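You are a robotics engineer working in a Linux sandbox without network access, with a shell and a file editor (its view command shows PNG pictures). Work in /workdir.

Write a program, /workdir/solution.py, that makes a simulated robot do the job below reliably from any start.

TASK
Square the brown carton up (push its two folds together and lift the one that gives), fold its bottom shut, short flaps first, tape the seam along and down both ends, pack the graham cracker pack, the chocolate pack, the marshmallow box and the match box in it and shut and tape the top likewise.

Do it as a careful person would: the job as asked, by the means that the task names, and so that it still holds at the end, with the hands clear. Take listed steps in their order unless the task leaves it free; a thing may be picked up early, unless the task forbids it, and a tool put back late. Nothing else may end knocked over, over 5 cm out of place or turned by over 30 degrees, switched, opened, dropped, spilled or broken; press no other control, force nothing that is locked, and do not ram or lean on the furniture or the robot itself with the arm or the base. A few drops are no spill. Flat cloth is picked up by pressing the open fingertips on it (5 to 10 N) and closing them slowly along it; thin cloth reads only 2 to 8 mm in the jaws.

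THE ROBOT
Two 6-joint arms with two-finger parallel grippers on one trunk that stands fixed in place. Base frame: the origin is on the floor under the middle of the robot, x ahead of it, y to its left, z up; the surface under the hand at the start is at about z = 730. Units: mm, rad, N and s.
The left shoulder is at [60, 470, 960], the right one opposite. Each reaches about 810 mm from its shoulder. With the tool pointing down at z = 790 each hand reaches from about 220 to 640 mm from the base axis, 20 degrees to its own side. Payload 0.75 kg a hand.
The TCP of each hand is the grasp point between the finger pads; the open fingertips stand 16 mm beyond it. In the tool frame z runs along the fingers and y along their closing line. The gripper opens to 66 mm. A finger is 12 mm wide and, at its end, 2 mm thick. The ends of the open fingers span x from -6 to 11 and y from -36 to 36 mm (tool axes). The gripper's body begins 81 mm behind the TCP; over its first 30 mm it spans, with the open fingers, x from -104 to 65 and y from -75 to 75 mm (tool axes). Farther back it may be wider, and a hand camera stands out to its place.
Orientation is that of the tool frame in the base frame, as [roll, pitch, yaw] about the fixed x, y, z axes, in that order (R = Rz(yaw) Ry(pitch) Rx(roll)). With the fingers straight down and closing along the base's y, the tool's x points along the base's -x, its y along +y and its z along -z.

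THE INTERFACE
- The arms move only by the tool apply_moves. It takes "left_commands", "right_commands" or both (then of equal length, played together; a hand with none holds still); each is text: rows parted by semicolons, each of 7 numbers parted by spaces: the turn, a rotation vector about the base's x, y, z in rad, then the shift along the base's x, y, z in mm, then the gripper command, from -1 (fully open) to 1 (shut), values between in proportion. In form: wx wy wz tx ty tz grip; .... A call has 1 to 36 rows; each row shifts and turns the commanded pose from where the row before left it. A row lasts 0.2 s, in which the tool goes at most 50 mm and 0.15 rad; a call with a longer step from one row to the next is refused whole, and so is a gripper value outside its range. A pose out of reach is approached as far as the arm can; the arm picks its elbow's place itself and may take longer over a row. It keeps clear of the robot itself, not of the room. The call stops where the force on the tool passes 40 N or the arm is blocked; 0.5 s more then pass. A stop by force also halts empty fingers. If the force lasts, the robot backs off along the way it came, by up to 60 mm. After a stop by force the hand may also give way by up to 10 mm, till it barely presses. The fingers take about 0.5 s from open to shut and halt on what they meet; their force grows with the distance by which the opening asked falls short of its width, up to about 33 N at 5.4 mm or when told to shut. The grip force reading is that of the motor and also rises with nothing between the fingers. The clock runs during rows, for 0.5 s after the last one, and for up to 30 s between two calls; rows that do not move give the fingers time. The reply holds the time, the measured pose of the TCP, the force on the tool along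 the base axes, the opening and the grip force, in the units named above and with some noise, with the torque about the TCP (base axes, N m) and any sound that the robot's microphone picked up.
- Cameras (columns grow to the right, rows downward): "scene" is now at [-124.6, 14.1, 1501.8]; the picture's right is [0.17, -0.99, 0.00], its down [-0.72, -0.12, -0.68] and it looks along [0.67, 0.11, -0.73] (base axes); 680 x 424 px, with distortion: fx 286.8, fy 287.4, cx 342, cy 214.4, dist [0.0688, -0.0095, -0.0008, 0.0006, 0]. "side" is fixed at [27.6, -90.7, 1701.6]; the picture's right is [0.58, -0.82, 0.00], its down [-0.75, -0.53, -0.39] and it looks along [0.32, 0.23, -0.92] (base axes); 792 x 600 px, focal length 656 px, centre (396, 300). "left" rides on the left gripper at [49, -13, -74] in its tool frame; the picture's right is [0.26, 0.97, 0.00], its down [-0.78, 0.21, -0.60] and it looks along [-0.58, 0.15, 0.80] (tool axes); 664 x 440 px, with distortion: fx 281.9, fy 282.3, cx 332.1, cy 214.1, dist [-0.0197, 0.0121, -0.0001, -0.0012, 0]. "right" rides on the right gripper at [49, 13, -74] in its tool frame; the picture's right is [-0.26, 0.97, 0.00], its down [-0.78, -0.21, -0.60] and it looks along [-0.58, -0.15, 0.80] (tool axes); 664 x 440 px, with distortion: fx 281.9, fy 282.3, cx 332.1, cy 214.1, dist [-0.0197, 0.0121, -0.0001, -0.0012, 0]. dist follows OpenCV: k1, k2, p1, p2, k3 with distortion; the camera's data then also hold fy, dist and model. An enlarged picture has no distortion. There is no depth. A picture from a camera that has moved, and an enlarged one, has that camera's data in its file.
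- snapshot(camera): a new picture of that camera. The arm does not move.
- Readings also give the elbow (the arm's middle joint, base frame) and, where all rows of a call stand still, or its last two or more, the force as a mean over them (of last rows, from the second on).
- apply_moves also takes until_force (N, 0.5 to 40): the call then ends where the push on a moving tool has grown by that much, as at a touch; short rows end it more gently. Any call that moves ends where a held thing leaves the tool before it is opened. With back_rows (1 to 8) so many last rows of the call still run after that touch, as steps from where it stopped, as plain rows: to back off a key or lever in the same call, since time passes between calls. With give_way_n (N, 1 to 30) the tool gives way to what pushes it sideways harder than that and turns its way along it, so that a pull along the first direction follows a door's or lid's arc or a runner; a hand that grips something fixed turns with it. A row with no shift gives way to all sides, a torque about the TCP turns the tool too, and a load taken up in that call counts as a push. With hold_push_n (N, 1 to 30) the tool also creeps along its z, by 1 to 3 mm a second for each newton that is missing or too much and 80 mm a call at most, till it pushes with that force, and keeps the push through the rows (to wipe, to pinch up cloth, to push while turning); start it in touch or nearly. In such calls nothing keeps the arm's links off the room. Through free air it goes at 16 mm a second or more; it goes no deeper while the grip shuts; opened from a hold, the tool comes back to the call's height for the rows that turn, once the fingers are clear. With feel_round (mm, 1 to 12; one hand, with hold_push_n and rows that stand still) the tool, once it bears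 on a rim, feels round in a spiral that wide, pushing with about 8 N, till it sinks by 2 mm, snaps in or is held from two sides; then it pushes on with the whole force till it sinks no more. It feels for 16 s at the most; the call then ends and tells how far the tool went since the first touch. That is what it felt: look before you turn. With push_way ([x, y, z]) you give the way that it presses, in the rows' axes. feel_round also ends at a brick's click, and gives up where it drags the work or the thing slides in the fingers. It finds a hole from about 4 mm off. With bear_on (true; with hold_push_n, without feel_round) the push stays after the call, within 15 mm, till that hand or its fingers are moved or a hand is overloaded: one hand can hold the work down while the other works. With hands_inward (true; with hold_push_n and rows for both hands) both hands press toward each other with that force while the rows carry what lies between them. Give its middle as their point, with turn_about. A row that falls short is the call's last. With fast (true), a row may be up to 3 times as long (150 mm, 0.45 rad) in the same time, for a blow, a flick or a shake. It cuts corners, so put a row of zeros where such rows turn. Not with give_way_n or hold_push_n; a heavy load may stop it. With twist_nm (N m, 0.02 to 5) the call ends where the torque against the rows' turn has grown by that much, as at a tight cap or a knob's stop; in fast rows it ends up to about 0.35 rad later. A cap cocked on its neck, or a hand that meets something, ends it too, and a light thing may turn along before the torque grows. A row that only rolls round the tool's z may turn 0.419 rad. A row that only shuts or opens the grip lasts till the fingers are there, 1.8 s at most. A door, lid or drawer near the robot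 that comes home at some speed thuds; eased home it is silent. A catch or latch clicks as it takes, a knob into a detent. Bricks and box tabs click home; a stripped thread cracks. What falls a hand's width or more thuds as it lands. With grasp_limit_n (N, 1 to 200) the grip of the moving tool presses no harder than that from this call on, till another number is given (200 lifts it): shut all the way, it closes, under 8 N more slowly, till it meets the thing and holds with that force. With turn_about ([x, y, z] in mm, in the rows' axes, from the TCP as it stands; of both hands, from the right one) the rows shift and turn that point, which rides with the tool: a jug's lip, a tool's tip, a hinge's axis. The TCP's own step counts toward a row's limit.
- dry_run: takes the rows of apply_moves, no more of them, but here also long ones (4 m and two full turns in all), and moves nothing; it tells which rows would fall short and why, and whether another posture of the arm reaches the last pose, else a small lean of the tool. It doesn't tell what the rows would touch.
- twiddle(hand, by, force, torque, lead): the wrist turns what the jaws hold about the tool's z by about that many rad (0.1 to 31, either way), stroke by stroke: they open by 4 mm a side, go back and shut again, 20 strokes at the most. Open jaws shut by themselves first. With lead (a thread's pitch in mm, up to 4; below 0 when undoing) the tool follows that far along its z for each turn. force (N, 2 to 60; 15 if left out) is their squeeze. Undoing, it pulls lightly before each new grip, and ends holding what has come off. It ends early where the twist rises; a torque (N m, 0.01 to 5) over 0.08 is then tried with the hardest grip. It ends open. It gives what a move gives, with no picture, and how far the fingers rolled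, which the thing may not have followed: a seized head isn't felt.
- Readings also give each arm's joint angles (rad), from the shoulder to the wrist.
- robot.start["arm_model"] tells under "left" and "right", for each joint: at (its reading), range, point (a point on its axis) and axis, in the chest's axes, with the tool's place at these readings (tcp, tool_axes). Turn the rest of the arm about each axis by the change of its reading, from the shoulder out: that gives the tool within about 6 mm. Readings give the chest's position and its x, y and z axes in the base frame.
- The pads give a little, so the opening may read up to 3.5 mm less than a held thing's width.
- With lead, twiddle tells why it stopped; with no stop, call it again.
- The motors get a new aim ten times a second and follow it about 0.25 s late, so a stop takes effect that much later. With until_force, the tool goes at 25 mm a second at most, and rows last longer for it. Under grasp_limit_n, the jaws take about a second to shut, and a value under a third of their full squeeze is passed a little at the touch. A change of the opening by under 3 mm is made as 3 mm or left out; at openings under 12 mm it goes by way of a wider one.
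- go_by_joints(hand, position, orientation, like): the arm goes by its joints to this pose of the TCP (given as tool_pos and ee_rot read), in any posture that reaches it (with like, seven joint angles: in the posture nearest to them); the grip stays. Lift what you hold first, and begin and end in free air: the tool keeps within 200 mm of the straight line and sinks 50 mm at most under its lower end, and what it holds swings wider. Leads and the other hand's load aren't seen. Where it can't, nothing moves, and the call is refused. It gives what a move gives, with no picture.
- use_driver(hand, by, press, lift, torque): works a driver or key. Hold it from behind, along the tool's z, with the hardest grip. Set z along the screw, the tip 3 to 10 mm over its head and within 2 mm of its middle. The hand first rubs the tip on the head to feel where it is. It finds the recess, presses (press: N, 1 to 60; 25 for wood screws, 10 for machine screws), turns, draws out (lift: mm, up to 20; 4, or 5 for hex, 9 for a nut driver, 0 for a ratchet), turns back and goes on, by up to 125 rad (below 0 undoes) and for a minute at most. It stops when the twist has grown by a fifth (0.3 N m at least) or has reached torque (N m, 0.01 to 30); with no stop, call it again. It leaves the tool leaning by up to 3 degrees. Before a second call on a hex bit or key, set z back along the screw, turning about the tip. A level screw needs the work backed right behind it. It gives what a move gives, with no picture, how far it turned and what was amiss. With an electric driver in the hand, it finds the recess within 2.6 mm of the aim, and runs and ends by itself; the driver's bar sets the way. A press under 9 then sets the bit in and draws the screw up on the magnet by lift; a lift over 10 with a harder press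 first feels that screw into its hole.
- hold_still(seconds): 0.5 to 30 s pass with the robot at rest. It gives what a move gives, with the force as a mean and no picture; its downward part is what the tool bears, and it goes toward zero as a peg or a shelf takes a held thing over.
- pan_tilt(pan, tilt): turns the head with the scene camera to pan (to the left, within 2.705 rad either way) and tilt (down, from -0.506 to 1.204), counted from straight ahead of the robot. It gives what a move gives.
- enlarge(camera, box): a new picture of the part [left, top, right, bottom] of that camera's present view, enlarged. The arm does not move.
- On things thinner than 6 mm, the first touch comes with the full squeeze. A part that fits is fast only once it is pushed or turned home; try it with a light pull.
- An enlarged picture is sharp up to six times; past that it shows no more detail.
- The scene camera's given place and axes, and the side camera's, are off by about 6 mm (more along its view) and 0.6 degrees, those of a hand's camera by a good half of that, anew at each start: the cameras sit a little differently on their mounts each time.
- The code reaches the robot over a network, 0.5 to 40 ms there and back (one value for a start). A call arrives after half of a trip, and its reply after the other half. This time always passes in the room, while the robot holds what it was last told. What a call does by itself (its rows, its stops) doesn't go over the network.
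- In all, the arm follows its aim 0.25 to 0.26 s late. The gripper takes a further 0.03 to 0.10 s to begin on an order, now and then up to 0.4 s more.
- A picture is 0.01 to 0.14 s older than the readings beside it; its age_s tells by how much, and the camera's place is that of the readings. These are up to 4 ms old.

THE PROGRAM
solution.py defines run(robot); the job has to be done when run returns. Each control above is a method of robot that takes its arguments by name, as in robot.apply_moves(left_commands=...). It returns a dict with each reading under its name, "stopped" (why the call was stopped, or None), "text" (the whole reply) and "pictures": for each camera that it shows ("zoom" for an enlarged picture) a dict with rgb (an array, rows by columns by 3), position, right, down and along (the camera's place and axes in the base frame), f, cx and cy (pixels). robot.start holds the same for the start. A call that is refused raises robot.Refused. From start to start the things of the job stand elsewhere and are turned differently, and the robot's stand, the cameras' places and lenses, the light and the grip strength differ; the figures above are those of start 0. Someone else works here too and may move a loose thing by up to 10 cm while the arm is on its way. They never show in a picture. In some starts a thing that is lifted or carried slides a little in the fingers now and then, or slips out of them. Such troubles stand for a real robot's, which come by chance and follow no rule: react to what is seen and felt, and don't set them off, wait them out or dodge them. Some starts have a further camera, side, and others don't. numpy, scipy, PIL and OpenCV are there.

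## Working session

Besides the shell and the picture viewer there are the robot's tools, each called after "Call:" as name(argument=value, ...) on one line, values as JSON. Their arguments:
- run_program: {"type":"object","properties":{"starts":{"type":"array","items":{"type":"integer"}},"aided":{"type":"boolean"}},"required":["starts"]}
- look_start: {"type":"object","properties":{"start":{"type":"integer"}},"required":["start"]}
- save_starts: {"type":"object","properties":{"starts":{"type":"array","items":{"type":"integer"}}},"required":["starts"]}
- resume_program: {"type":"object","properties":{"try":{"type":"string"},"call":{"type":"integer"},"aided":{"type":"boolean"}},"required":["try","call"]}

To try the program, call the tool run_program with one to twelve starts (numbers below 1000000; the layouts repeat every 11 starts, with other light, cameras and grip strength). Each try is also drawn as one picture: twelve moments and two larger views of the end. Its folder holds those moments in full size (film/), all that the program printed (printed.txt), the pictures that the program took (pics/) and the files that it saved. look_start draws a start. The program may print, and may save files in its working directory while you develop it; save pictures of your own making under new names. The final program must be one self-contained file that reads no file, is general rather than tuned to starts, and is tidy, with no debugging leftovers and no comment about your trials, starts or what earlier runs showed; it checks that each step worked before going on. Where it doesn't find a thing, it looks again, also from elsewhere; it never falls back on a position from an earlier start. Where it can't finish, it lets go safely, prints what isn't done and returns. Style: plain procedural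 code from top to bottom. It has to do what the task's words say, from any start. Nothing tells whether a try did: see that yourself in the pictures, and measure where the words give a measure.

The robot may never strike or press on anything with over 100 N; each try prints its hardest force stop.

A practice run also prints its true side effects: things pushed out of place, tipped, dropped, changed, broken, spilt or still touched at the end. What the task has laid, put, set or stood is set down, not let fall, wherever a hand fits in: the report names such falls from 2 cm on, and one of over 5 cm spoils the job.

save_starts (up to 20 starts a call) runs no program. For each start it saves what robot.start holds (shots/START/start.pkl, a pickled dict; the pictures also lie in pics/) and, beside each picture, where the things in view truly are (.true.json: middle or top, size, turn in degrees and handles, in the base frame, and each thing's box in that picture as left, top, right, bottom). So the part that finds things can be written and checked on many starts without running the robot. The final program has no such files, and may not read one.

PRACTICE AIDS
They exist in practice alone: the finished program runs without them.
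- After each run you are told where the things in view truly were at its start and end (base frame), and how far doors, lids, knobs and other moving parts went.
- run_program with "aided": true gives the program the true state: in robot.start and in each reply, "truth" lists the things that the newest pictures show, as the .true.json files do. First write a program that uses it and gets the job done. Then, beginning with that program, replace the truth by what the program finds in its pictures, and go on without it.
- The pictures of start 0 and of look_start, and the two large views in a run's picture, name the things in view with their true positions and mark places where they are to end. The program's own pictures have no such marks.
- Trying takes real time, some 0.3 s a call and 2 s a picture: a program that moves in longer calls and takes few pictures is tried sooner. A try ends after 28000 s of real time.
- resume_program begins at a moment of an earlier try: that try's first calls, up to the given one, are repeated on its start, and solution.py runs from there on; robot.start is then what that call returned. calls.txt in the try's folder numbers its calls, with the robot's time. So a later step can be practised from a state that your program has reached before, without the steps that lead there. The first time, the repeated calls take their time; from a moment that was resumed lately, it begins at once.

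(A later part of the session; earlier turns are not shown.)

```bash
cd /workdir; ls dev; wc -l dev/*.py | tail -60
```

```text
core.py
dbg.py
e1.py
e10.py
e11.py
e12.py
e13.py
e14.py
e15.py
e16.py
e17.py
e18.py
e19.py
e2.py
e20.py
e21.py
e22.py
e23.py
e24.py
e25.py
e26.py
e27.py
e28.py
e29.py
e3.py
e30.py
e31.py
e32.py
e33.py
e34.py
e35.py
e4.py
e5.py
e6.py
e7.py
e8.py
e9.py
fit1.py
fit2.py
flip.py
fold.py
geo.py
gn.py
gn2.py
kin.py
last.sh
lay.py
lib0.py
mk.sh
mock.py
mont.py
scan1.py
sq.py
tp.py
two.py
up.py
  243 dev/core.py
   78 dev/dbg.py
   17 dev/e1.py
    5 dev/e10.py
   17 dev/e11.py
    4 dev/e12.py
    6 dev/e13.py
   12 dev/e14.py
   10 dev/e15.py
   18 dev/e16.py
   18 dev/e17.py
    9 dev/e18.py
   17 dev/e19.py
    9 dev/e2.py
   25 dev/e20.py
   26 dev/e21.py
   12 dev/e22.py
   28 dev/e23.py
   14 dev/e24.py
   15 dev/e25.py
   22 dev/e26.py
   12 dev/e27.py
   10 dev/e28.py
   28 dev/e29.py
   31 dev/e3.py
   12 dev/e30.py
   15 dev/e31.py
   24 dev/e32.py
   11 dev/e33.py
    3 dev/e34.py
   21 dev/e35.py
   34 dev/e4.py
   12 dev/e5.py
    7 dev/e6.py
   18 dev/e7.py
   10 dev/e8.py
    6 dev/e9.py
   26 dev/fit1.py
   29 dev/fit2.py
   29 dev/flip.py
   55 dev/fold.py
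   29 dev/geo.py
   39 dev/gn.py
   33 dev/gn2.py
   90 dev/kin.py
   21 dev/lay.py
  119 dev/lib0.py
   28 dev/mock.py
   11 dev/mont.py
   16 dev/scan1.py
   42 dev/sq.py
   20 dev/tp.py
   61 dev/two.py
   25 dev/up.py
 1532 total
```

```bash
cd /workdir; cat dev/kin.py dev/core.py
```

```text
import numpy as np
from scipy.spatial.transform import Rotation

HANDS = ('left', 'right')
X, Y, Z = np.eye(3)
SHOULDER = {'left': np.array([60., 470., 960.]), 'right': np.array([60., -470., 960.])}
JOINT_SIGN = {'left': np.array([-1, 1, 1, -1, 1, -1]), 'right': np.ones(6)}
JOINT_LOW = np.array([-3.03, -1.79, 0.06, -3.03, -1.81, -3.03])
JOINT_HIGH = np.array([3.03, 1.20, 3.08, 3.03, 2.17, 3.03])
UPPER_ARM, ELBOW_LEAN, FOREARM, WRIST = 305.85, 0.196, 300., 199.7
TIP = 16.
DECK_FRONT, DECK_TOP = 190., 836.
HAND_HULL = np.array([[0, 34, 16], [0, -34, 16], [0, 75, -90], [0, -75, -90], [-104, 0, -100], [65, 0, -85],
                      [0, 35, -200], [0, -35, -200], [35, 0, -200], [-35, 0, -200]], float)
HAND_POINTS = np.array([a + (b - a) * t for a in HAND_HULL for b in HAND_HULL for t in (0, 0.25, 0.5)])
TOOL_IN_WRIST = np.array([[0., 0., 1.], [0., 1., 0.], [-1., 0., 0.]])


def vec(*a):
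    return np.array(a, float)


def unit(v):
    return np.asarray(v, float) / np.linalg.norm(v)


def about(axis, angle):
    """Rotation by an angle in rad about a unit axis."""
    x, y, z = axis
    k = np.array([[0, -z, y], [z, 0, -x], [-y, x, 0]])
    return np.eye(3) + np.sin(angle) * k + (1 - np.cos(angle)) * k @ k


def turn(axis, degrees):
    return about(axis, np.radians(degrees))


def rotvec(R):
    return Rotation.from_matrix(R).as_rotvec()


def wrap(a):
    return (a + np.pi) % (2 * np.pi) - np.pi


def forward(hand, q):
    upper = about(Z, q[0]) @ about(Y, q[1] + ELBOW_LEAN)
    fore = about(Z, q[0]) @ about(Y, q[1] + q[2] - np.pi / 2)
    R = fore @ about(X, q[3]) @ about(Y, q[4]) @ about(X, q[5]) @ TOOL_IN_WRIST
    return SHOULDER[hand] + UPPER_ARM * upper[:, 2] + FOREARM * fore[:, 0] + WRIST * R[:, 2], R


def inverse(hand, p, R, like):
    """Joint angles for a pose, in the posture nearest to `like`; None where there are none."""
    w = p - WRIST * R[:, 2] - SHOULDER[hand]
    d = np.linalg.norm(w)
    hull = p + HAND_HULL @ R.T
    if not 120 < d < UPPER_ARM + FOREARM - 3 or np.any((hull[:, 0] < DECK_FRONT) & (hull[:, 2] < DECK_TOP)):
        return None
    heading = np.arctan2(w[1], w[0])
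    lean = np.arctan2(np.hypot(w[0], w[1]), w[2])
    at_shoulder = np.arccos((UPPER_ARM ** 2 + d * d - FOREARM ** 2) / (2 * UPPER_ARM * d))
    at_elbow = np.arccos((UPPER_ARM ** 2 + FOREARM ** 2 - d * d) / (2 * UPPER_ARM * FOREARM))
    q1 = lean - at_shoulder - ELBOW_LEAN
    q2 = np.pi - at_elbow + ELBOW_LEAN
    M = (about(Z, heading) @ about(Y, q1 + q2 - np.pi / 2)).T @ R @ TOOL_IN_WRIST.T
    q4 = np.arccos(np.clip(M[0, 0], -1, 1))
    q3, q5 = np.arctan2(M[1, 0], -M[2, 0]), np.arctan2(M[0, 1], M[0, 2])
    q = vec(heading, q1, q2, q3, q4, q5)
    if like is not None:
        wrists = [like[3:] + wrap(wrist - like[3:]) for wrist in (q[3:], vec(q3 + np.pi, -q4, q5 + np.pi))]
        q[3:] = min(wrists, key=lambda wrist: np.abs(wrist - like[3:]).sum())
    return q if np.all(q > JOINT_LOW) and np.all(q < JOINT_HIGH) else None


def follow(hand, tips, R, q):
    """The next posture on a path; where the wrist is nearly straight, the tool may lean a little off."""
    wanted = R
    for _ in range(4):
        reached = inverse(hand, tips - TIP * R[:, 2], R, q)
        if reached is None or abs(reached[3] - q[3]) < 0.3:
            break
        roll = q[3] + np.clip(reached[3] - q[3], -0.2, 0.2)
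        fore = about(Z, reached[0]) @ about(Y, reached[1] + reached[2] - np.pi / 2) @ about(X, roll)
        bend = np.arctan2(-fore[:, 2] @ wanted[:, 2], fore[:, 0] @ wanted[:, 2])
        rest = (fore @ about(Y, bend)).T @ wanted @ TOOL_IN_WRIST.T
        R = fore @ about(Y, bend) @ about(X, np.arctan2(rest[2, 1], rest[1, 1])) @ TOOL_IN_WRIST
    if reached is None or np.abs(reached - q).max() > 0.5 or R[:, 2] @ wanted[:, 2] < 0.99:
        return None
    return reached


# ---------------------------------------------------------------- moving the arms

TABLE = 730.
DOWN = np.diag([-1., 1., -1.])
state = {}


class Trouble(Exception):
    """A step cannot be done."""


def frame(z, y):
    """Tool orientation with the fingers along z, closing as nearly along y as can be."""
    z = unit(z)
    y = unit(y - z * (y @ z))
    return np.column_stack([np.cross(y, z), y, z])


def leaning(toward, degrees):
    """Finger direction: down, with the tips ahead in a level direction."""
    return -Z * np.cos(np.radians(degrees)) + toward * np.sin(np.radians(degrees))


def tip_pose(hand):
    """Where the fingertips' end is read to be, and the tool's orientation."""
    reading = state['reading']
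    R = Rotation.from_euler('xyz', reading[hand + '_ee_rot']).as_matrix()
    return np.array(reading[hand + '_tool_pos']) + TIP * R[:, 2], R


def tip(hand):
    return tip_pose(hand)[0]


def force(hand):
    return np.array(state['reading'][hand + '_contact_force'])


def gap(hand):
    return state['reading'][hand + '_finger_gap']


def joints(hand):
    rough = np.array(state['reading'][hand + '_joint angles'])[[0, 1, 3, 4, 5, 6]] * JOINT_SIGN[hand]
    p, R = tip_pose(hand)
    fine = inverse(hand, p - TIP * R[:, 2], R, rough)
    return rough if fine is None or np.abs(fine - rough).max() > 0.05 else fine


def aim(hand):
    """The fingertip pose that the hand was last sent to."""
    p, R = forward(hand, state[hand]['q'])
    return p + TIP * R[:, 2], R


def with_play(hand):
    """The joint command that brings a joint to its aim against friction and sag."""
    arm = state[hand]
    q = arm['q']
    p, R = forward(hand, q)
    elbow = UPPER_ARM * np.sin(q[1] + ELBOW_LEAN) / 100
    load = np.linalg.norm((p - 100 * R[:, 2] - SHOULDER[hand])[:2]) / 100
    up = vec(3.5, 11.5 - 4.9 * elbow - 0.4 * load, -1.5, 4, 10, 4) / 1000
    down = vec(-3, -9.5 - 6.5 * elbow - 4 * load, -19, -4, 0, -4) / 1000
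    return np.clip(q + arm['trim'] + (up + down) / 2 + arm['way'] * (up - down) / 2, JOINT_LOW, JOINT_HIGH)


def next_rows(hands):
    """The rows that take the hands' commanded poses to their joint commands."""
    steps = {}
    for hand in hands:
        arm = state[hand]
        p, R = forward(hand, with_play(hand))
        steps[hand] = np.r_[rotvec(R @ arm['sent'][1].T), p - arm['sent'][0]]
        arm['sent'] = p, R
    count = 1 + int(max(max(np.linalg.norm(s[:3]) / 0.148, np.linalg.norm(s[3:]) / 49) for s in steps.values()))
    return {hand: [' '.join('%.5f' % v for v in np.r_[s / count, np.clip(1 - state[hand]['gap'] / 33, -1, 1)])] * count
            for hand, s in steps.items()}


def take_over(hand):
    """Give the hand a known commanded pose, where it has come to rest."""
    p, R = tip_pose(hand)
    p = p - TIP * R[:, 2] + 3 * Z
    try:
        state['reading'] = state['robot'].go_by_joints(hand=hand, position=list(p),
                                                       orientation=list(state['reading'][hand + '_ee_rot']))
    except state['robot'].Refused:
        pass
    state[hand].update(q=joints(hand), way=np.zeros(6), trim=np.zeros(6), sent=(p, R))


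def send(rows, **options):
    """Play rows for one or both hands; True unless the robot stopped them."""
    for first in range(0, len(next(iter(rows.values()))), 36):
        commands = {hand + '_commands': ';'.join(r[first:first + 36]) for hand, r in rows.items()}
        state['reading'] = state['robot'].apply_moves(**commands, **options)
        if state['reading']['stopped'] or 'out of reach' in state['reading']['text']:
            note(state['reading'])
            for hand in HANDS:
                take_over(hand)
            return False
    return True


def plan(paths, step, start=None):
    """Joint angles, row by row, along straight lines through fingertip poses; None if out of reach."""
    q = {hand: state[hand]['q'] if start is None else start[hand] for hand in paths}
    planned = {hand: [] for hand in paths}
    for k in range(max(len(path) for path in paths.values())):
        legs, count = {}, 1
        for hand, path in paths.items():
            p, R = forward(hand, q[hand])
            p = p + TIP * R[:, 2]
            goal, attitude = path[min(k, len(path) - 1)]
            legs[hand] = p, R, goal - p, rotvec(attitude @ R.T)
            count = max(count, np.linalg.norm(goal - p) / step, np.linalg.norm(legs[hand][3]) * 330 / step)
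        count = int(np.ceil(count - 1e-3))
        for hand, (p, R, shift, spin) in legs.items():
            for part in np.arange(1, count + 1) / count:
                attitude = Rotation.from_rotvec(spin * part).as_matrix() @ R
                reached = follow(hand, p + shift * part, attitude, q[hand])
                if reached is None:
                    return None
                q[hand] = reached
                planned[hand].append(reached)
    return planned


def play(planned, **options):
    rows = {hand: [] for hand in planned}
    for postures in zip(*planned.values()):
        for hand, q in zip(planned, postures):
            arm = state[hand]
            change = q - arm['q']
            arm['way'] = np.clip(arm['way'] + change / 0.001, -1, 1)
            arm['trim'] = arm['trim'] * np.exp(-np.abs(change).max() / 0.5)
            arm['q'] = q
        for hand, more in next_rows(planned).items():
            rows[hand] += more
    return send(rows, **options)


def move(left=None, right=None, step=30., **options):
    """Move one or both hands through fingertip poses (position, orientation), in step with each other."""
    paths = {hand: path if isinstance(path, list) else [path]
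             for hand, path in zip(HANDS, (left, right)) if path is not None}
    planned = plan(paths, step)
    if planned is None:
        raise Trouble('a pose is out of reach')
    return play(planned, **options)


def go(hand, path, step=30., **options):
    return move(**{hand: path}, step=step, **options)


def shift(hand, by, step=30.):
    p, R = aim(hand)
    return go(hand, (p + by, R), step)


def settle(*hands, within=1.0):
    """Trim the joint commands of free hands till the tips read where they were sent."""
    for _ in range(5):
        astray = [hand for hand in hands if np.linalg.norm(tip(hand) - aim(hand)[0]) > within]
        for hand in astray:
            arm = state[hand]
            error = np.clip(arm['q'] - joints(hand), -0.03, 0.03)
            off = np.abs(error) > vec(1, 1, 1.3, 3, 2.5, 8) * within / 1000
            onward = error * arm['way'] > 0
            arm['trim'] = arm['trim'] + off * error * np.where(onward, 0.9, 0.4)
            arm['way'] = np.where(off, np.sign(error), arm['way'])
        if not astray or not send(next_rows(astray)):
            return


def jaws(left=None, right=None, **options):
    """Set the openings, in mm."""
    openings = {hand: opening for hand, opening in zip(HANDS, (left, right)) if opening is not None}
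    for hand, opening in openings.items():
        state[hand]['gap'] = opening
    return send(next_rows(openings), **options)


def posture(hand, pose, like=None):
    """Joint angles for a fingertip pose, with the wrist bent its usual way; None if out of reach."""
    p, R = pose
    return inverse(hand, p - TIP * R[:, 2], R, like)


def blend(start, goal):
    """Postures, row by row, along a straight line in joint space."""
    count = 1 + int(np.abs((goal - start) * vec(15, 15, 12, 8, 8, 8)).max())
    return list(np.linspace(start, goal, count + 1)[1:])


def swing(left=None, right=None, like=None):
    """Go through free air to fingertip poses, along straight lines in joint space."""
    goals = {hand: posture(hand, pose, like) for hand, pose in zip(HANDS, (left, right)) if pose is not None}
    if any(q is None for q in goals.values()):
        raise Trouble('a pose is out of reach')
    count = 1 + int(max(np.abs((q - state[hand]['q']) * vec(15, 15, 12, 8, 8, 8)).max() for hand, q in goals.items()))
    return play({hand: list(np.linspace(state[hand]['q'], q, count + 1)[1:]) for hand, q in goals.items()})


def begin(robot):
    state.update(robot=robot, reading=robot.start)
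    for hand in HANDS:
        state[hand] = {'gap': 66. if gap(hand) > 63 else max(gap(hand) - 8, 0)}
        take_over(hand)


def clear(hand, postures):
    """Whether the hand stays off the carton, and well above the table, in all these postures."""
    for q in postures:
        p, R = forward(hand, q)
        hull = p + HAND_POINTS @ R.T
        if np.any(hull[:, 2] < TABLE + 68) or np.any((hull[:, 0] < DECK_FRONT) & (hull[:, 2] < DECK_TOP)):
            return False
        if 'bulk' in state:
            middle, seam, size = state['bulk']
            local = (hull - middle) @ np.column_stack([seam, np.cross(Z, seam), Z])
            if np.any(np.all(np.abs(local) < size + 12, axis=1)):
                return False
    return True


def travel(hand, pose, like=None):
    """Go to a fingertip pose, over the carton and the things on the table."""
    start, goal = state[hand]['q'], posture(hand, pose, like)
    if goal is None:
        raise Trouble('a pose is out of reach')
    for first, last in sorted(((a, b) for a in range(0, 300, 40) for b in range(0, 300, 40)), key=sum):
        rise = plan({hand: [(aim(hand)[0] + first * Z, aim(hand)[1])]}, 30.)
        sink = plan({hand: [(pose[0] + last * Z, pose[1])]}, 30., {hand: goal})
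        if rise and sink:
            across = blend(rise[hand][-1], sink[hand][-1])
            if clear(hand, across):
                return play({hand: (rise[hand] if first else []) + across + (sink[hand][-2::-1] + [goal] if last else [])})
    raise Trouble('the %s hand finds no free way' % hand)
```

```bash
cd /workdir; for f in dbg.py mock.py mk.sh last.sh sq.py up.py fold.py; do echo "#### $f"; cat dev/$f; done
```

```text
#### dbg.py


# ---- dev only
import builtins, pickle, time
np.set_printoptions(precision=1, suppress=True, linewidth=200)
def log(*a):
    with open('log.txt','a') as f: builtins.print(*a,file=f)
def rep(h,tag=''):
    r=state['reading']; p,R=tip_pose(h); a,Ra=aim(h)
    log(f"{tag} {h[0]} tip{p} err{p-a} F{force(h)} gap{gap(h)}", r.get('stopped') or '')

def text():
    for l in state['reading'].get('text','').split('\n'):
        if l and not l.startswith(('t:','left','right','chest','head','stops so')): log('   TEXT',l[:200])
def qs(h): log('  q',h,np.round(joints(h),2).tolist())
def dsnap(c):
    r=state['robot'].snapshot(camera=c); state['last']=r; return r['pictures'][c]
def dproj(c,P):
    P=np.asarray(P,float)-c['position']; x=P@c['right']/(P@c['along']); y=P@c['down']/(P@c['along'])
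    return np.stack([c['cx']+c['f']*x,c['cy']+c.get('fy',c['f'])*y],-1)
def truth(name):
    for t in state.get('last',state['robot'].start).get('truth',[]):
        if t['name']==name: return t
def brief(tag=''):
    o=[]
    for t in state['last'].get('truth',[]):
        n=t['name'].replace('brown carton','')
        if n=='': o.append(f"C{[int(v) for v in t['centre']]} yaw{t['yaw']:g} tilt{t['tilt']:g}")
        elif 'now' in t and (abs(t['now'])>2 or 'wall' in n) and 'back wall' not in n and 'right wall' not in n: o.append(f"{''.join(w[0] for w in n.split())}={t['now']:.0f}")
        elif 'gun' in n and 'now' not in t: o.append(f"gun{[int(v) for v in t['centre']]} yaw{t['yaw']:g} tilt{t['tilt']:g}")
    log('   T',tag,' '.join(o))
def dlook(P=(400,-60,830),w=300,cam='scene',tag=''):
    if cam in HANDS or 'cam'+cam not in state: state['cam'+cam]=state['robot'].start['pictures'][cam] if cam in state['robot'].start.get('pictures',{}) and cam not in HANDS else dsnap(cam)
    c=state['cam'+cam]; u,v=dproj(c,P); H,W=c['rgb'].shape[:2]; h=w*H/W
    u=np.clip(u,w/2,W-w/2); v=np.clip(v,h/2,H-h/2)
    r=state['robot'].enlarge(camera=cam,box=[int(b) for b in (u-w/2,v-h/2,u+w/2,v+h/2)]); state['last']=r; brief(tag); return r['pictures']['zoom']
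def near(h,p,z,y):
    best=None
    for s in (1,-1):
        R=frame(z,s*np.asarray(y)); q=posture(h,(p,R))
        if q is None: continue
        c=abs(q[5])
        if best is None or c<best[0]: best=(c,R)
    return best[1]

CAM_AT={'left':vec(49,-13,-74),'right':vec(49,13,-74)}
CAM_ALONG={'left':unit(vec(-.58,.15,.80)),'right':unit(vec(-.58,-.15,.80))}
def peek(h,P,way,dist=220,w=300,tag='',step=30):
    """hand camera looks at P along way; picks the roll nearest in joint space"""
    way=unit(way); best=None; a=CAM_ALONG[h]; A=frame(a,Y)
    for roll in range(0,360,15):
        R=frame(way,Z if abs(way[2])<.9 else X)@turn(Z,roll)@A.T; p=P-dist*way-R@CAM_AT[h]
        if min((p+R@vec(x,y,z))[2] for x in(-104,65) for y in (-75,75) for z in(-81,-140))<790: continue
        q=inverse(h,p,R,None)
        if q is None: continue
        c=np.abs(q-state[h]['q']).sum()
        if best is None or c<best[0]: best=(c,q)
    if best is None: return log('peek out of reach',tag)
    p,R=forward(h,best[1]); swing(**{h:(p+TIP*R[:,2],R)}); return dlook(P,w,h,tag)

def MOCK(): return type(state['robot']).__name__=='Rb'
_send=send
def send(rows,**o):
    ok=_send(rows,**o); text()
    for h in rows:
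        if np.linalg.norm(tip(h)-aim(h)[0])>25: log('   ASTRAY',h,tip(h),tip(h)-aim(h)[0])
    return ok

def note(r): log('   STOP',r['stopped'],[l[:160] for l in r['text'].split('\n') if 'reach' in l])
def peek2(h,P,way,dist=220,w=300,tag=''):
    state[h]['gap']=66; return peek(h,P,way,dist,w,tag)
def lag(h,tag=''):
    p,R=tip_pose(h); p=p-TIP*R[:,2]; sp,sR=state[h]['sent']
    log(tag,'q',np.round(joints(h),2).tolist(),'cmd-meas mrad',np.round(1000*(with_play(h)-joints(h))).astype(int).tolist(),'aim-meas',np.round(1000*(state[h]['q']-joints(h))).astype(int).tolist(),'mm',np.round(sp-p),'F',np.round(force(h)))
def find_true(name):
    for cam in ('scene','right','left'):
        dsnap(cam)
        if truth(name): return truth(name)
#### mock.py
import sys,pickle,json,glob,os,numpy as np,traceback
st=int(sys.argv[1]) if len(sys.argv)>1 else 10
os.makedirs('/tmp/mock',exist_ok=True); os.chdir('/tmp/mock')
if os.path.exists('log.txt'): os.remove('log.txt')
G={}; exec(compile(open('/workdir/solution.py').read(),'solution.py','exec'),G)
start=pickle.load(open(f'/workdir/shots/{st}/start.pkl','rb'))
T={}
for f in glob.glob(f'/workdir/shots/{st}/pics/*.true.json'):
    for t in json.load(open(f))['things']: T[t['name']]=t
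if 'red tape gun' not in T: T['red tape gun']=dict(name='red tape gun',centre=[474,-416,759],yaw=10,tilt=0)
start['truth']=list(T.values())
class Rb:
    class Refused(Exception): pass
    def __init__(s): s.start=start; s.r=dict(start); s.r['stopped']=None; s.r['text']=''; s.n=0
    def apply_moves(s,**k):
        s.n+=1
        for h in('left','right'):
            if h+'_commands' in k:
                A=np.array([[float(x) for x in r.split()] for r in k[h+'_commands'].split(';')])
                if np.linalg.norm(A[:,3:6],axis=1).max()>50 or np.linalg.norm(A[:,:3],axis=1).max()>.15: print('ROW TOO LONG',np.linalg.norm(A[:,3:6],axis=1).max(),np.linalg.norm(A[:,:3],axis=1).max(),traceback.extract_stack()[2:5])
                q=G['state'][h]['q']; p,R=G['forward'](h,q); p=p.copy(); p[2]=max(p[2],731-16*R[2,2])
                s.r[h+'_tool_pos']=list(p); s.r[h+'_ee_rot']=list(G['Rotation'].from_matrix(R).as_euler('xyz'))
                s.r[h+'_joint angles']=list(np.insert(q*G['JOINT_SIGN'][h],2,0)); s.r[h+'_finger_gap']=G['state'][h]['gap']
        s.r['t']=round(s.r['t']+.5+.2*len(A),1); return dict(s.r)
    def enlarge(s,camera,box): r=dict(s.r); r['pictures']={'zoom':start['pictures'][camera]}; return r
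    def __getattr__(s,n): return lambda **k: dict(s.r)
rb=Rb(); G['run'](rb); print('mock ok',rb.n,'calls',rb.r['t'],'s')
if len(sys.argv)>2: print(open('log.txt').read())
#### mk.sh
#!/bin/bash
cd /workdir; cat dev/kin.py dev/core.py dev/dbg.py "$@" > solution.py; python3 -m py_compile solution.py
#### last.sh
#!/bin/bash
# usage: last.sh cols scale pattern ; env W N M R A(=first picture number)
cd /workdir; R=${R:-$(ls -d runs/* | sort | tail -1)}; echo $R
cat $R/log.txt 2>/dev/null | cut -c1-${W:-170} | tail -${N:-200}
F=$(ls $R/pics/*.png 2>/dev/null | grep -v /000_ | awk -F/ -v a=${A:-0} '{split($NF,x,"_"); if (x[1]+0>=a) print}' | grep -E "${3:-zoom}" | tail -${M:-24}); [ -n "$F" ] && python3 dev/mont.py pics/m.png ${1:-3} ${2:-0.7} $F; true
#### sq.py
def table_touch(*hands):
    todo=list(hands)
    for k in range(12):
        move(**{h:(aim(h)[0]-2*Z,aim(h)[1]) for h in todo})
        todo=[h for h in todo if tip(h)[2]-aim(h)[0][2]<4]
        if not todo: break
def edge_frame(d,lean):
    R=frame(leaning(d,lean),np.cross(Z,d))
    return R if R[:,0]@d>0 else R@np.diag([-1,-1,1])
def ang():
    dsnap('scene'); t=truth('brown carton left wall') or truth('brown carton right wall'); return t['now'] if t else 180-truth('brown carton back wall')['now']
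def carton():
    t=truth('brown carton'); C=vec(*t['centre'][:2],TABLE); e=turn(Z,t['yaw'])@X; return C,e,np.cross(Z,e)
def drag(C,yaw,C2,yaw2):
    def poses(t,z):
        c=C+(C2-C)*t; e=turn(Z,yaw+(yaw2-yaw)*t)@X
        return {'left':(c-70*e+z*Z,edge_frame(-Y,18)),'right':(c+215*e+z*Z,edge_frame(Y,18))}
    jaws(0,0); swing(**poses(0,140)); move(**poses(0,35),step=20); move(**poses(0,9),step=6)
    ts=np.linspace(0,1,5)[1:]
    move(**{h:[poses(t,9)[h] for t in ts] for h in HANDS},step=12); move(**poses(1,25),step=8); move(**poses(1,130)); dlook(tag='dragged')
def square():
    C,e,n=carton(); L=C-115*e; F=C+275*e
    RL=edge_frame(e,18); RR=near('right',F+30*Z,leaning(-e,25),e); oR=-33*RR[:,1]*np.sign(RR[:,1]@e)
    jaws(0,66)
    swing(left=(L-13*e+130*Z,RL),right=(F+oR+16*e+130*Z,RR)); move(left=(L-13*e+12*Z,RL),right=(F+oR+16*e+12*Z,RR)); settle(*HANDS)
    table_touch(*HANDS); zr=tip('right')[2]-oR[2]
    go('right',(F+oR+12*e+(zr-TABLE+10)*Z,RR),step=5); settle('right',within=0.6)
    for k in range(12):
        shift('right',-2.5*e)
        if (tip('right')-aim('right')[0])@e>3.5: break
    P0=tip('right'); log('contact',P0-oR,zr); H=P0-160*e-5.6*Z
    def arc(th,s): a=np.radians(th); return H+(160-s)*(np.cos(a)*e+np.sin(a)*Z)
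    pl=aim('left')[0]
    move(left=[(pl+9*e,RL),(pl+16*e,RL)],right=[(arc(4,12),RR),(arc(8,22),RR)],step=3)
    move(left=[(pl+15*e,RL),(pl+12*e,RL)],right=[(arc(14,20),RR),(arc(22,16),RR)],step=4); rep('right'); rep('left'); log(ang())
    RL2=edge_frame(e,26)
    move(left=(pl+3*Z+6*e,RL2),right=(arc(30,12),RR),step=10); rep('left')
    go('right',[(arc(th,s),RR) for th,s in ((40,11),(50,10),(60,9),(70,7),(77,6))],step=8); rep('right'); rep('left'); dlook(tag='77')
    pl,RL=aim('left'); go('left',[(pl-6*e+5*Z,RL),(pl+60*Z-25*e,RL)],step=6); go('left',(pl+230*Z-160*e,RL),step=25); dlook(tag='left away')
    go('right',[(arc(th,6),RR) for th in (85,95,105,113,121)],step=8); rep('right'); dlook(tag='121')
    p=arc(124,0); p[2]=H[2]+113-6; go('right',(p,RR),step=6); rep('right'); dlook(tag='135')
    shift('right',120*Z,25); dlook(tag='rest')
#### up.py
def hang(C,e,n,theta,goal=vec(375,-70,0),skew=45):
    a=np.radians(theta); g=vec(80*np.cos(a),-95,80*np.sin(a)+2)
    c0=C+80*np.cos(a)*e+(80*np.sin(a)+3)*Z; P0=c0+turn(Z,np.degrees(np.arctan2(e[1],e[0])))@g; hinge=P0+45*n
    yaw0=np.degrees(np.arctan2(e[1],e[0])); yaw1=-180-skew
    K=lambda yaw,pitch: turn(Z,yaw)@turn(X,-pitch)
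    def at(t,yaw,pitch,clear,T):
        c=c0+(goal-c0)*t; p=np.radians(pitch); c[2]=TABLE+131*np.sin(p)+82*np.cos(p)+clear
        return c+K(yaw,pitch)@g,K(yaw,pitch)@T
    def stages(T):
        out=[(P0,K(yaw0,25)@T),(hinge+K(yaw0,25)@vec(0,-45,0),K(yaw0,25)@T),at(0,yaw0,25,30,T)]
        for t in np.linspace(0,1,7)[1:]: out.append(at(t,yaw0+(-135-yaw0)*t*t,25+65*t,35,T))
        for t in np.linspace(0,1,7)[1:]: out.append(at(1,-135+(yaw1+135)*t,90,35-10*t,T))
        return out
    best=None
    for s in (1,-1):
        T=frame(Y,s*Z); st=stages(T); first=(P0-65*n+8*Z,st[0][1]); q=posture('right',first)
        pl=None if q is None else plan({'right':st},20,{'right':q})
        if pl and (best is None or np.abs(np.array(pl['right'])[:,5]).max()<best[0]): best=np.abs(np.array(pl['right'])[:,5]).max(),st,first,T
    _,st,first,T=best
    jaws(right=56); swing(right=(first[0]+120*Z-40*Y,first[1])); go('right',first); go('right',st[0],step=15); settle('right')
    state['right']['gap']=0; go('right',st[1],step=6); jaws(right=0); rep('right')
    go('right',st[2],step=12)
    go('right',st[3:],step=20); rep('right')
    go('right',at(1,yaw1,90,2,T),step=6); rep('right')
    jaws(right=40); shift('right',70*Z); shift('right',-150*Y+30*Z)
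#### fold.py
def box_now():
    dsnap('scene'); t=truth('brown carton inside')
    if MOCK(): return vec(375,-70,TABLE),turn(Z,-45)@X
    s=turn(Z,t['yaw'])@X
    return vec(*t['top'][:2],TABLE),s*np.sign(s[0])
def push_frame(u,lean,cam_down=True):
    R=frame(leaning(u,lean),np.cross(Z,u))
    return R if (R[2,0]<0)==cam_down else R@np.diag([-1,-1,1])
def short_arc(B,s,hz,phi,r=55,off=0,lean=48):
    a=np.radians(phi); out={}
    for h,u in (('right',-s),('left',s)):
        d=np.sin(a)*u+np.cos(a)*Z; nrm=-np.cos(a)*u+np.sin(a)*Z; R=push_frame(u,lean)
        out[h]=(B-113*u+hz*Z+r*d+(2+off+5.5*abs(R[:,0]@nrm))*nrm,R)
    return out
def many(poses): return {h:[p[h] for p in poses] for h in HANDS}
def side_frame(toward,lean,cam_down=True):
    return push_frame(unit(toward),lean,cam_down)
def support(R,nrm): return 5.5*abs(R[:,0]@nrm)+2*abs(R[:,1]@nrm)
def long_arc(B,s,hz,phi,RR,r=62,off=0,along=(0,0)):
    w=np.cross(Z,s); a=np.radians(phi); out={}
    for (h,u),al in zip((('left',-w),('right',w)),along):
        d=np.sin(a)*u+np.cos(a)*Z; nrm=-np.cos(a)*u+np.sin(a)*Z; R=RR[h]
        out[h]=(B+al*s-81.5*u+hz*Z+r*d+(2+off+support(R,nrm))*nrm,R)
    return out
def yaw_box(B,s,B2,skew2,hz=182):
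    y0=np.degrees(np.arctan2(s[1],s[0])); out=[]
    def at(t,dz):
        K=turn(Z,y0+(-skew2-y0)*t); return B+(B2-B)*t+K@vec(0,-81.5,hz+50+dz),K@DOWN
    jaws(right=50); swing(right=at(0,90)); go('right',at(0,0),step=15); settle('right'); jaws(right=0)
    go('right',[at(0,25),at(.5,28),at(1,25)],step=15); go('right',at(1,0),step=6); rep('right'); jaws(right=40); shift('right',90*Z)
def fold_long(B,s,hz):
    w=np.cross(Z,s); L=lambda tag='': dlook((400,-70,900),240,tag=tag)
    RR={'left':side_frame(-w+0.3*s,48),'right':side_frame(w-0.2*s,48)}
    A=lambda *a,**k: long_arc(B,s,hz,*a,RR,**k)
    state['left']['gap']=state['right']['gap']=0
    swing(**{h:(p+70*Z,R) for h,(p,R) in A(0,off=18).items()}); move(**A(0,off=14)); settle(*HANDS)
    move(**many([A(0,off=-5)]+[A(ph,off=-6) for ph in (15,30,45,60,75,90)]),step=8); rep('left'); rep('right'); L()
    state['robot'].hold_still(seconds=10)
    move(**many([A(ph) for ph in (80,60,40)]),step=15); move(**{h:(aim(h)[0]+40*Z+60*sg*w,aim(h)[1]) for h,sg in zip(HANDS,(1,-1))}); L('held')
def hold_pose(B,s,hz,along,up,lean=50,skew=40):
    d=turn(Z,-skew)@s; R=push_frame(d,lean)
    return B+along*s+(hz+2+up+5.5*np.sin(np.radians(lean)))*Z,R
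def fold_hold(B,s,hz):
    w=np.cross(Z,s); L=lambda tag='': dlook((400,-70,900),240,tag=tag)
    RR={'left':side_frame(-w+0.3*s,48),'right':side_frame(w-0.2*s,48)}
    A=lambda *a,**k: long_arc(B,s,hz,*a,RR,along=(-10,25),**k)
    state['left']['gap']=state['right']['gap']=0
    for h,(p,R) in A(0,off=18).items(): travel(h,(p+70*Z,R))
    move(**A(0,off=14)); settle(*HANDS)
    move(**many([A(0,off=-5)]+[A(ph,off=-6) for ph in (15,30,45,60,75,90)]),step=8); rep('left'); rep('right'); L()
    state['robot'].hold_still(seconds=10)
    go('left',[A(ph)['left'] for ph in (80,60,40)],step=15); state['left']['gap']=66
    def H(side,up): p,R=hold_pose(B,s,hz,-45,up); return p+side*w,R
    go('left',[H(25,75)]); go('left',[H(14,45),H(6,22),H(0,0),H(0,-22)],step=8); rep('left'); L('left on')
    p,R=aim('right'); go('right',[(p+25*Z,R),(p+70*Z-70*w,R)],step=15); L('right off')
```

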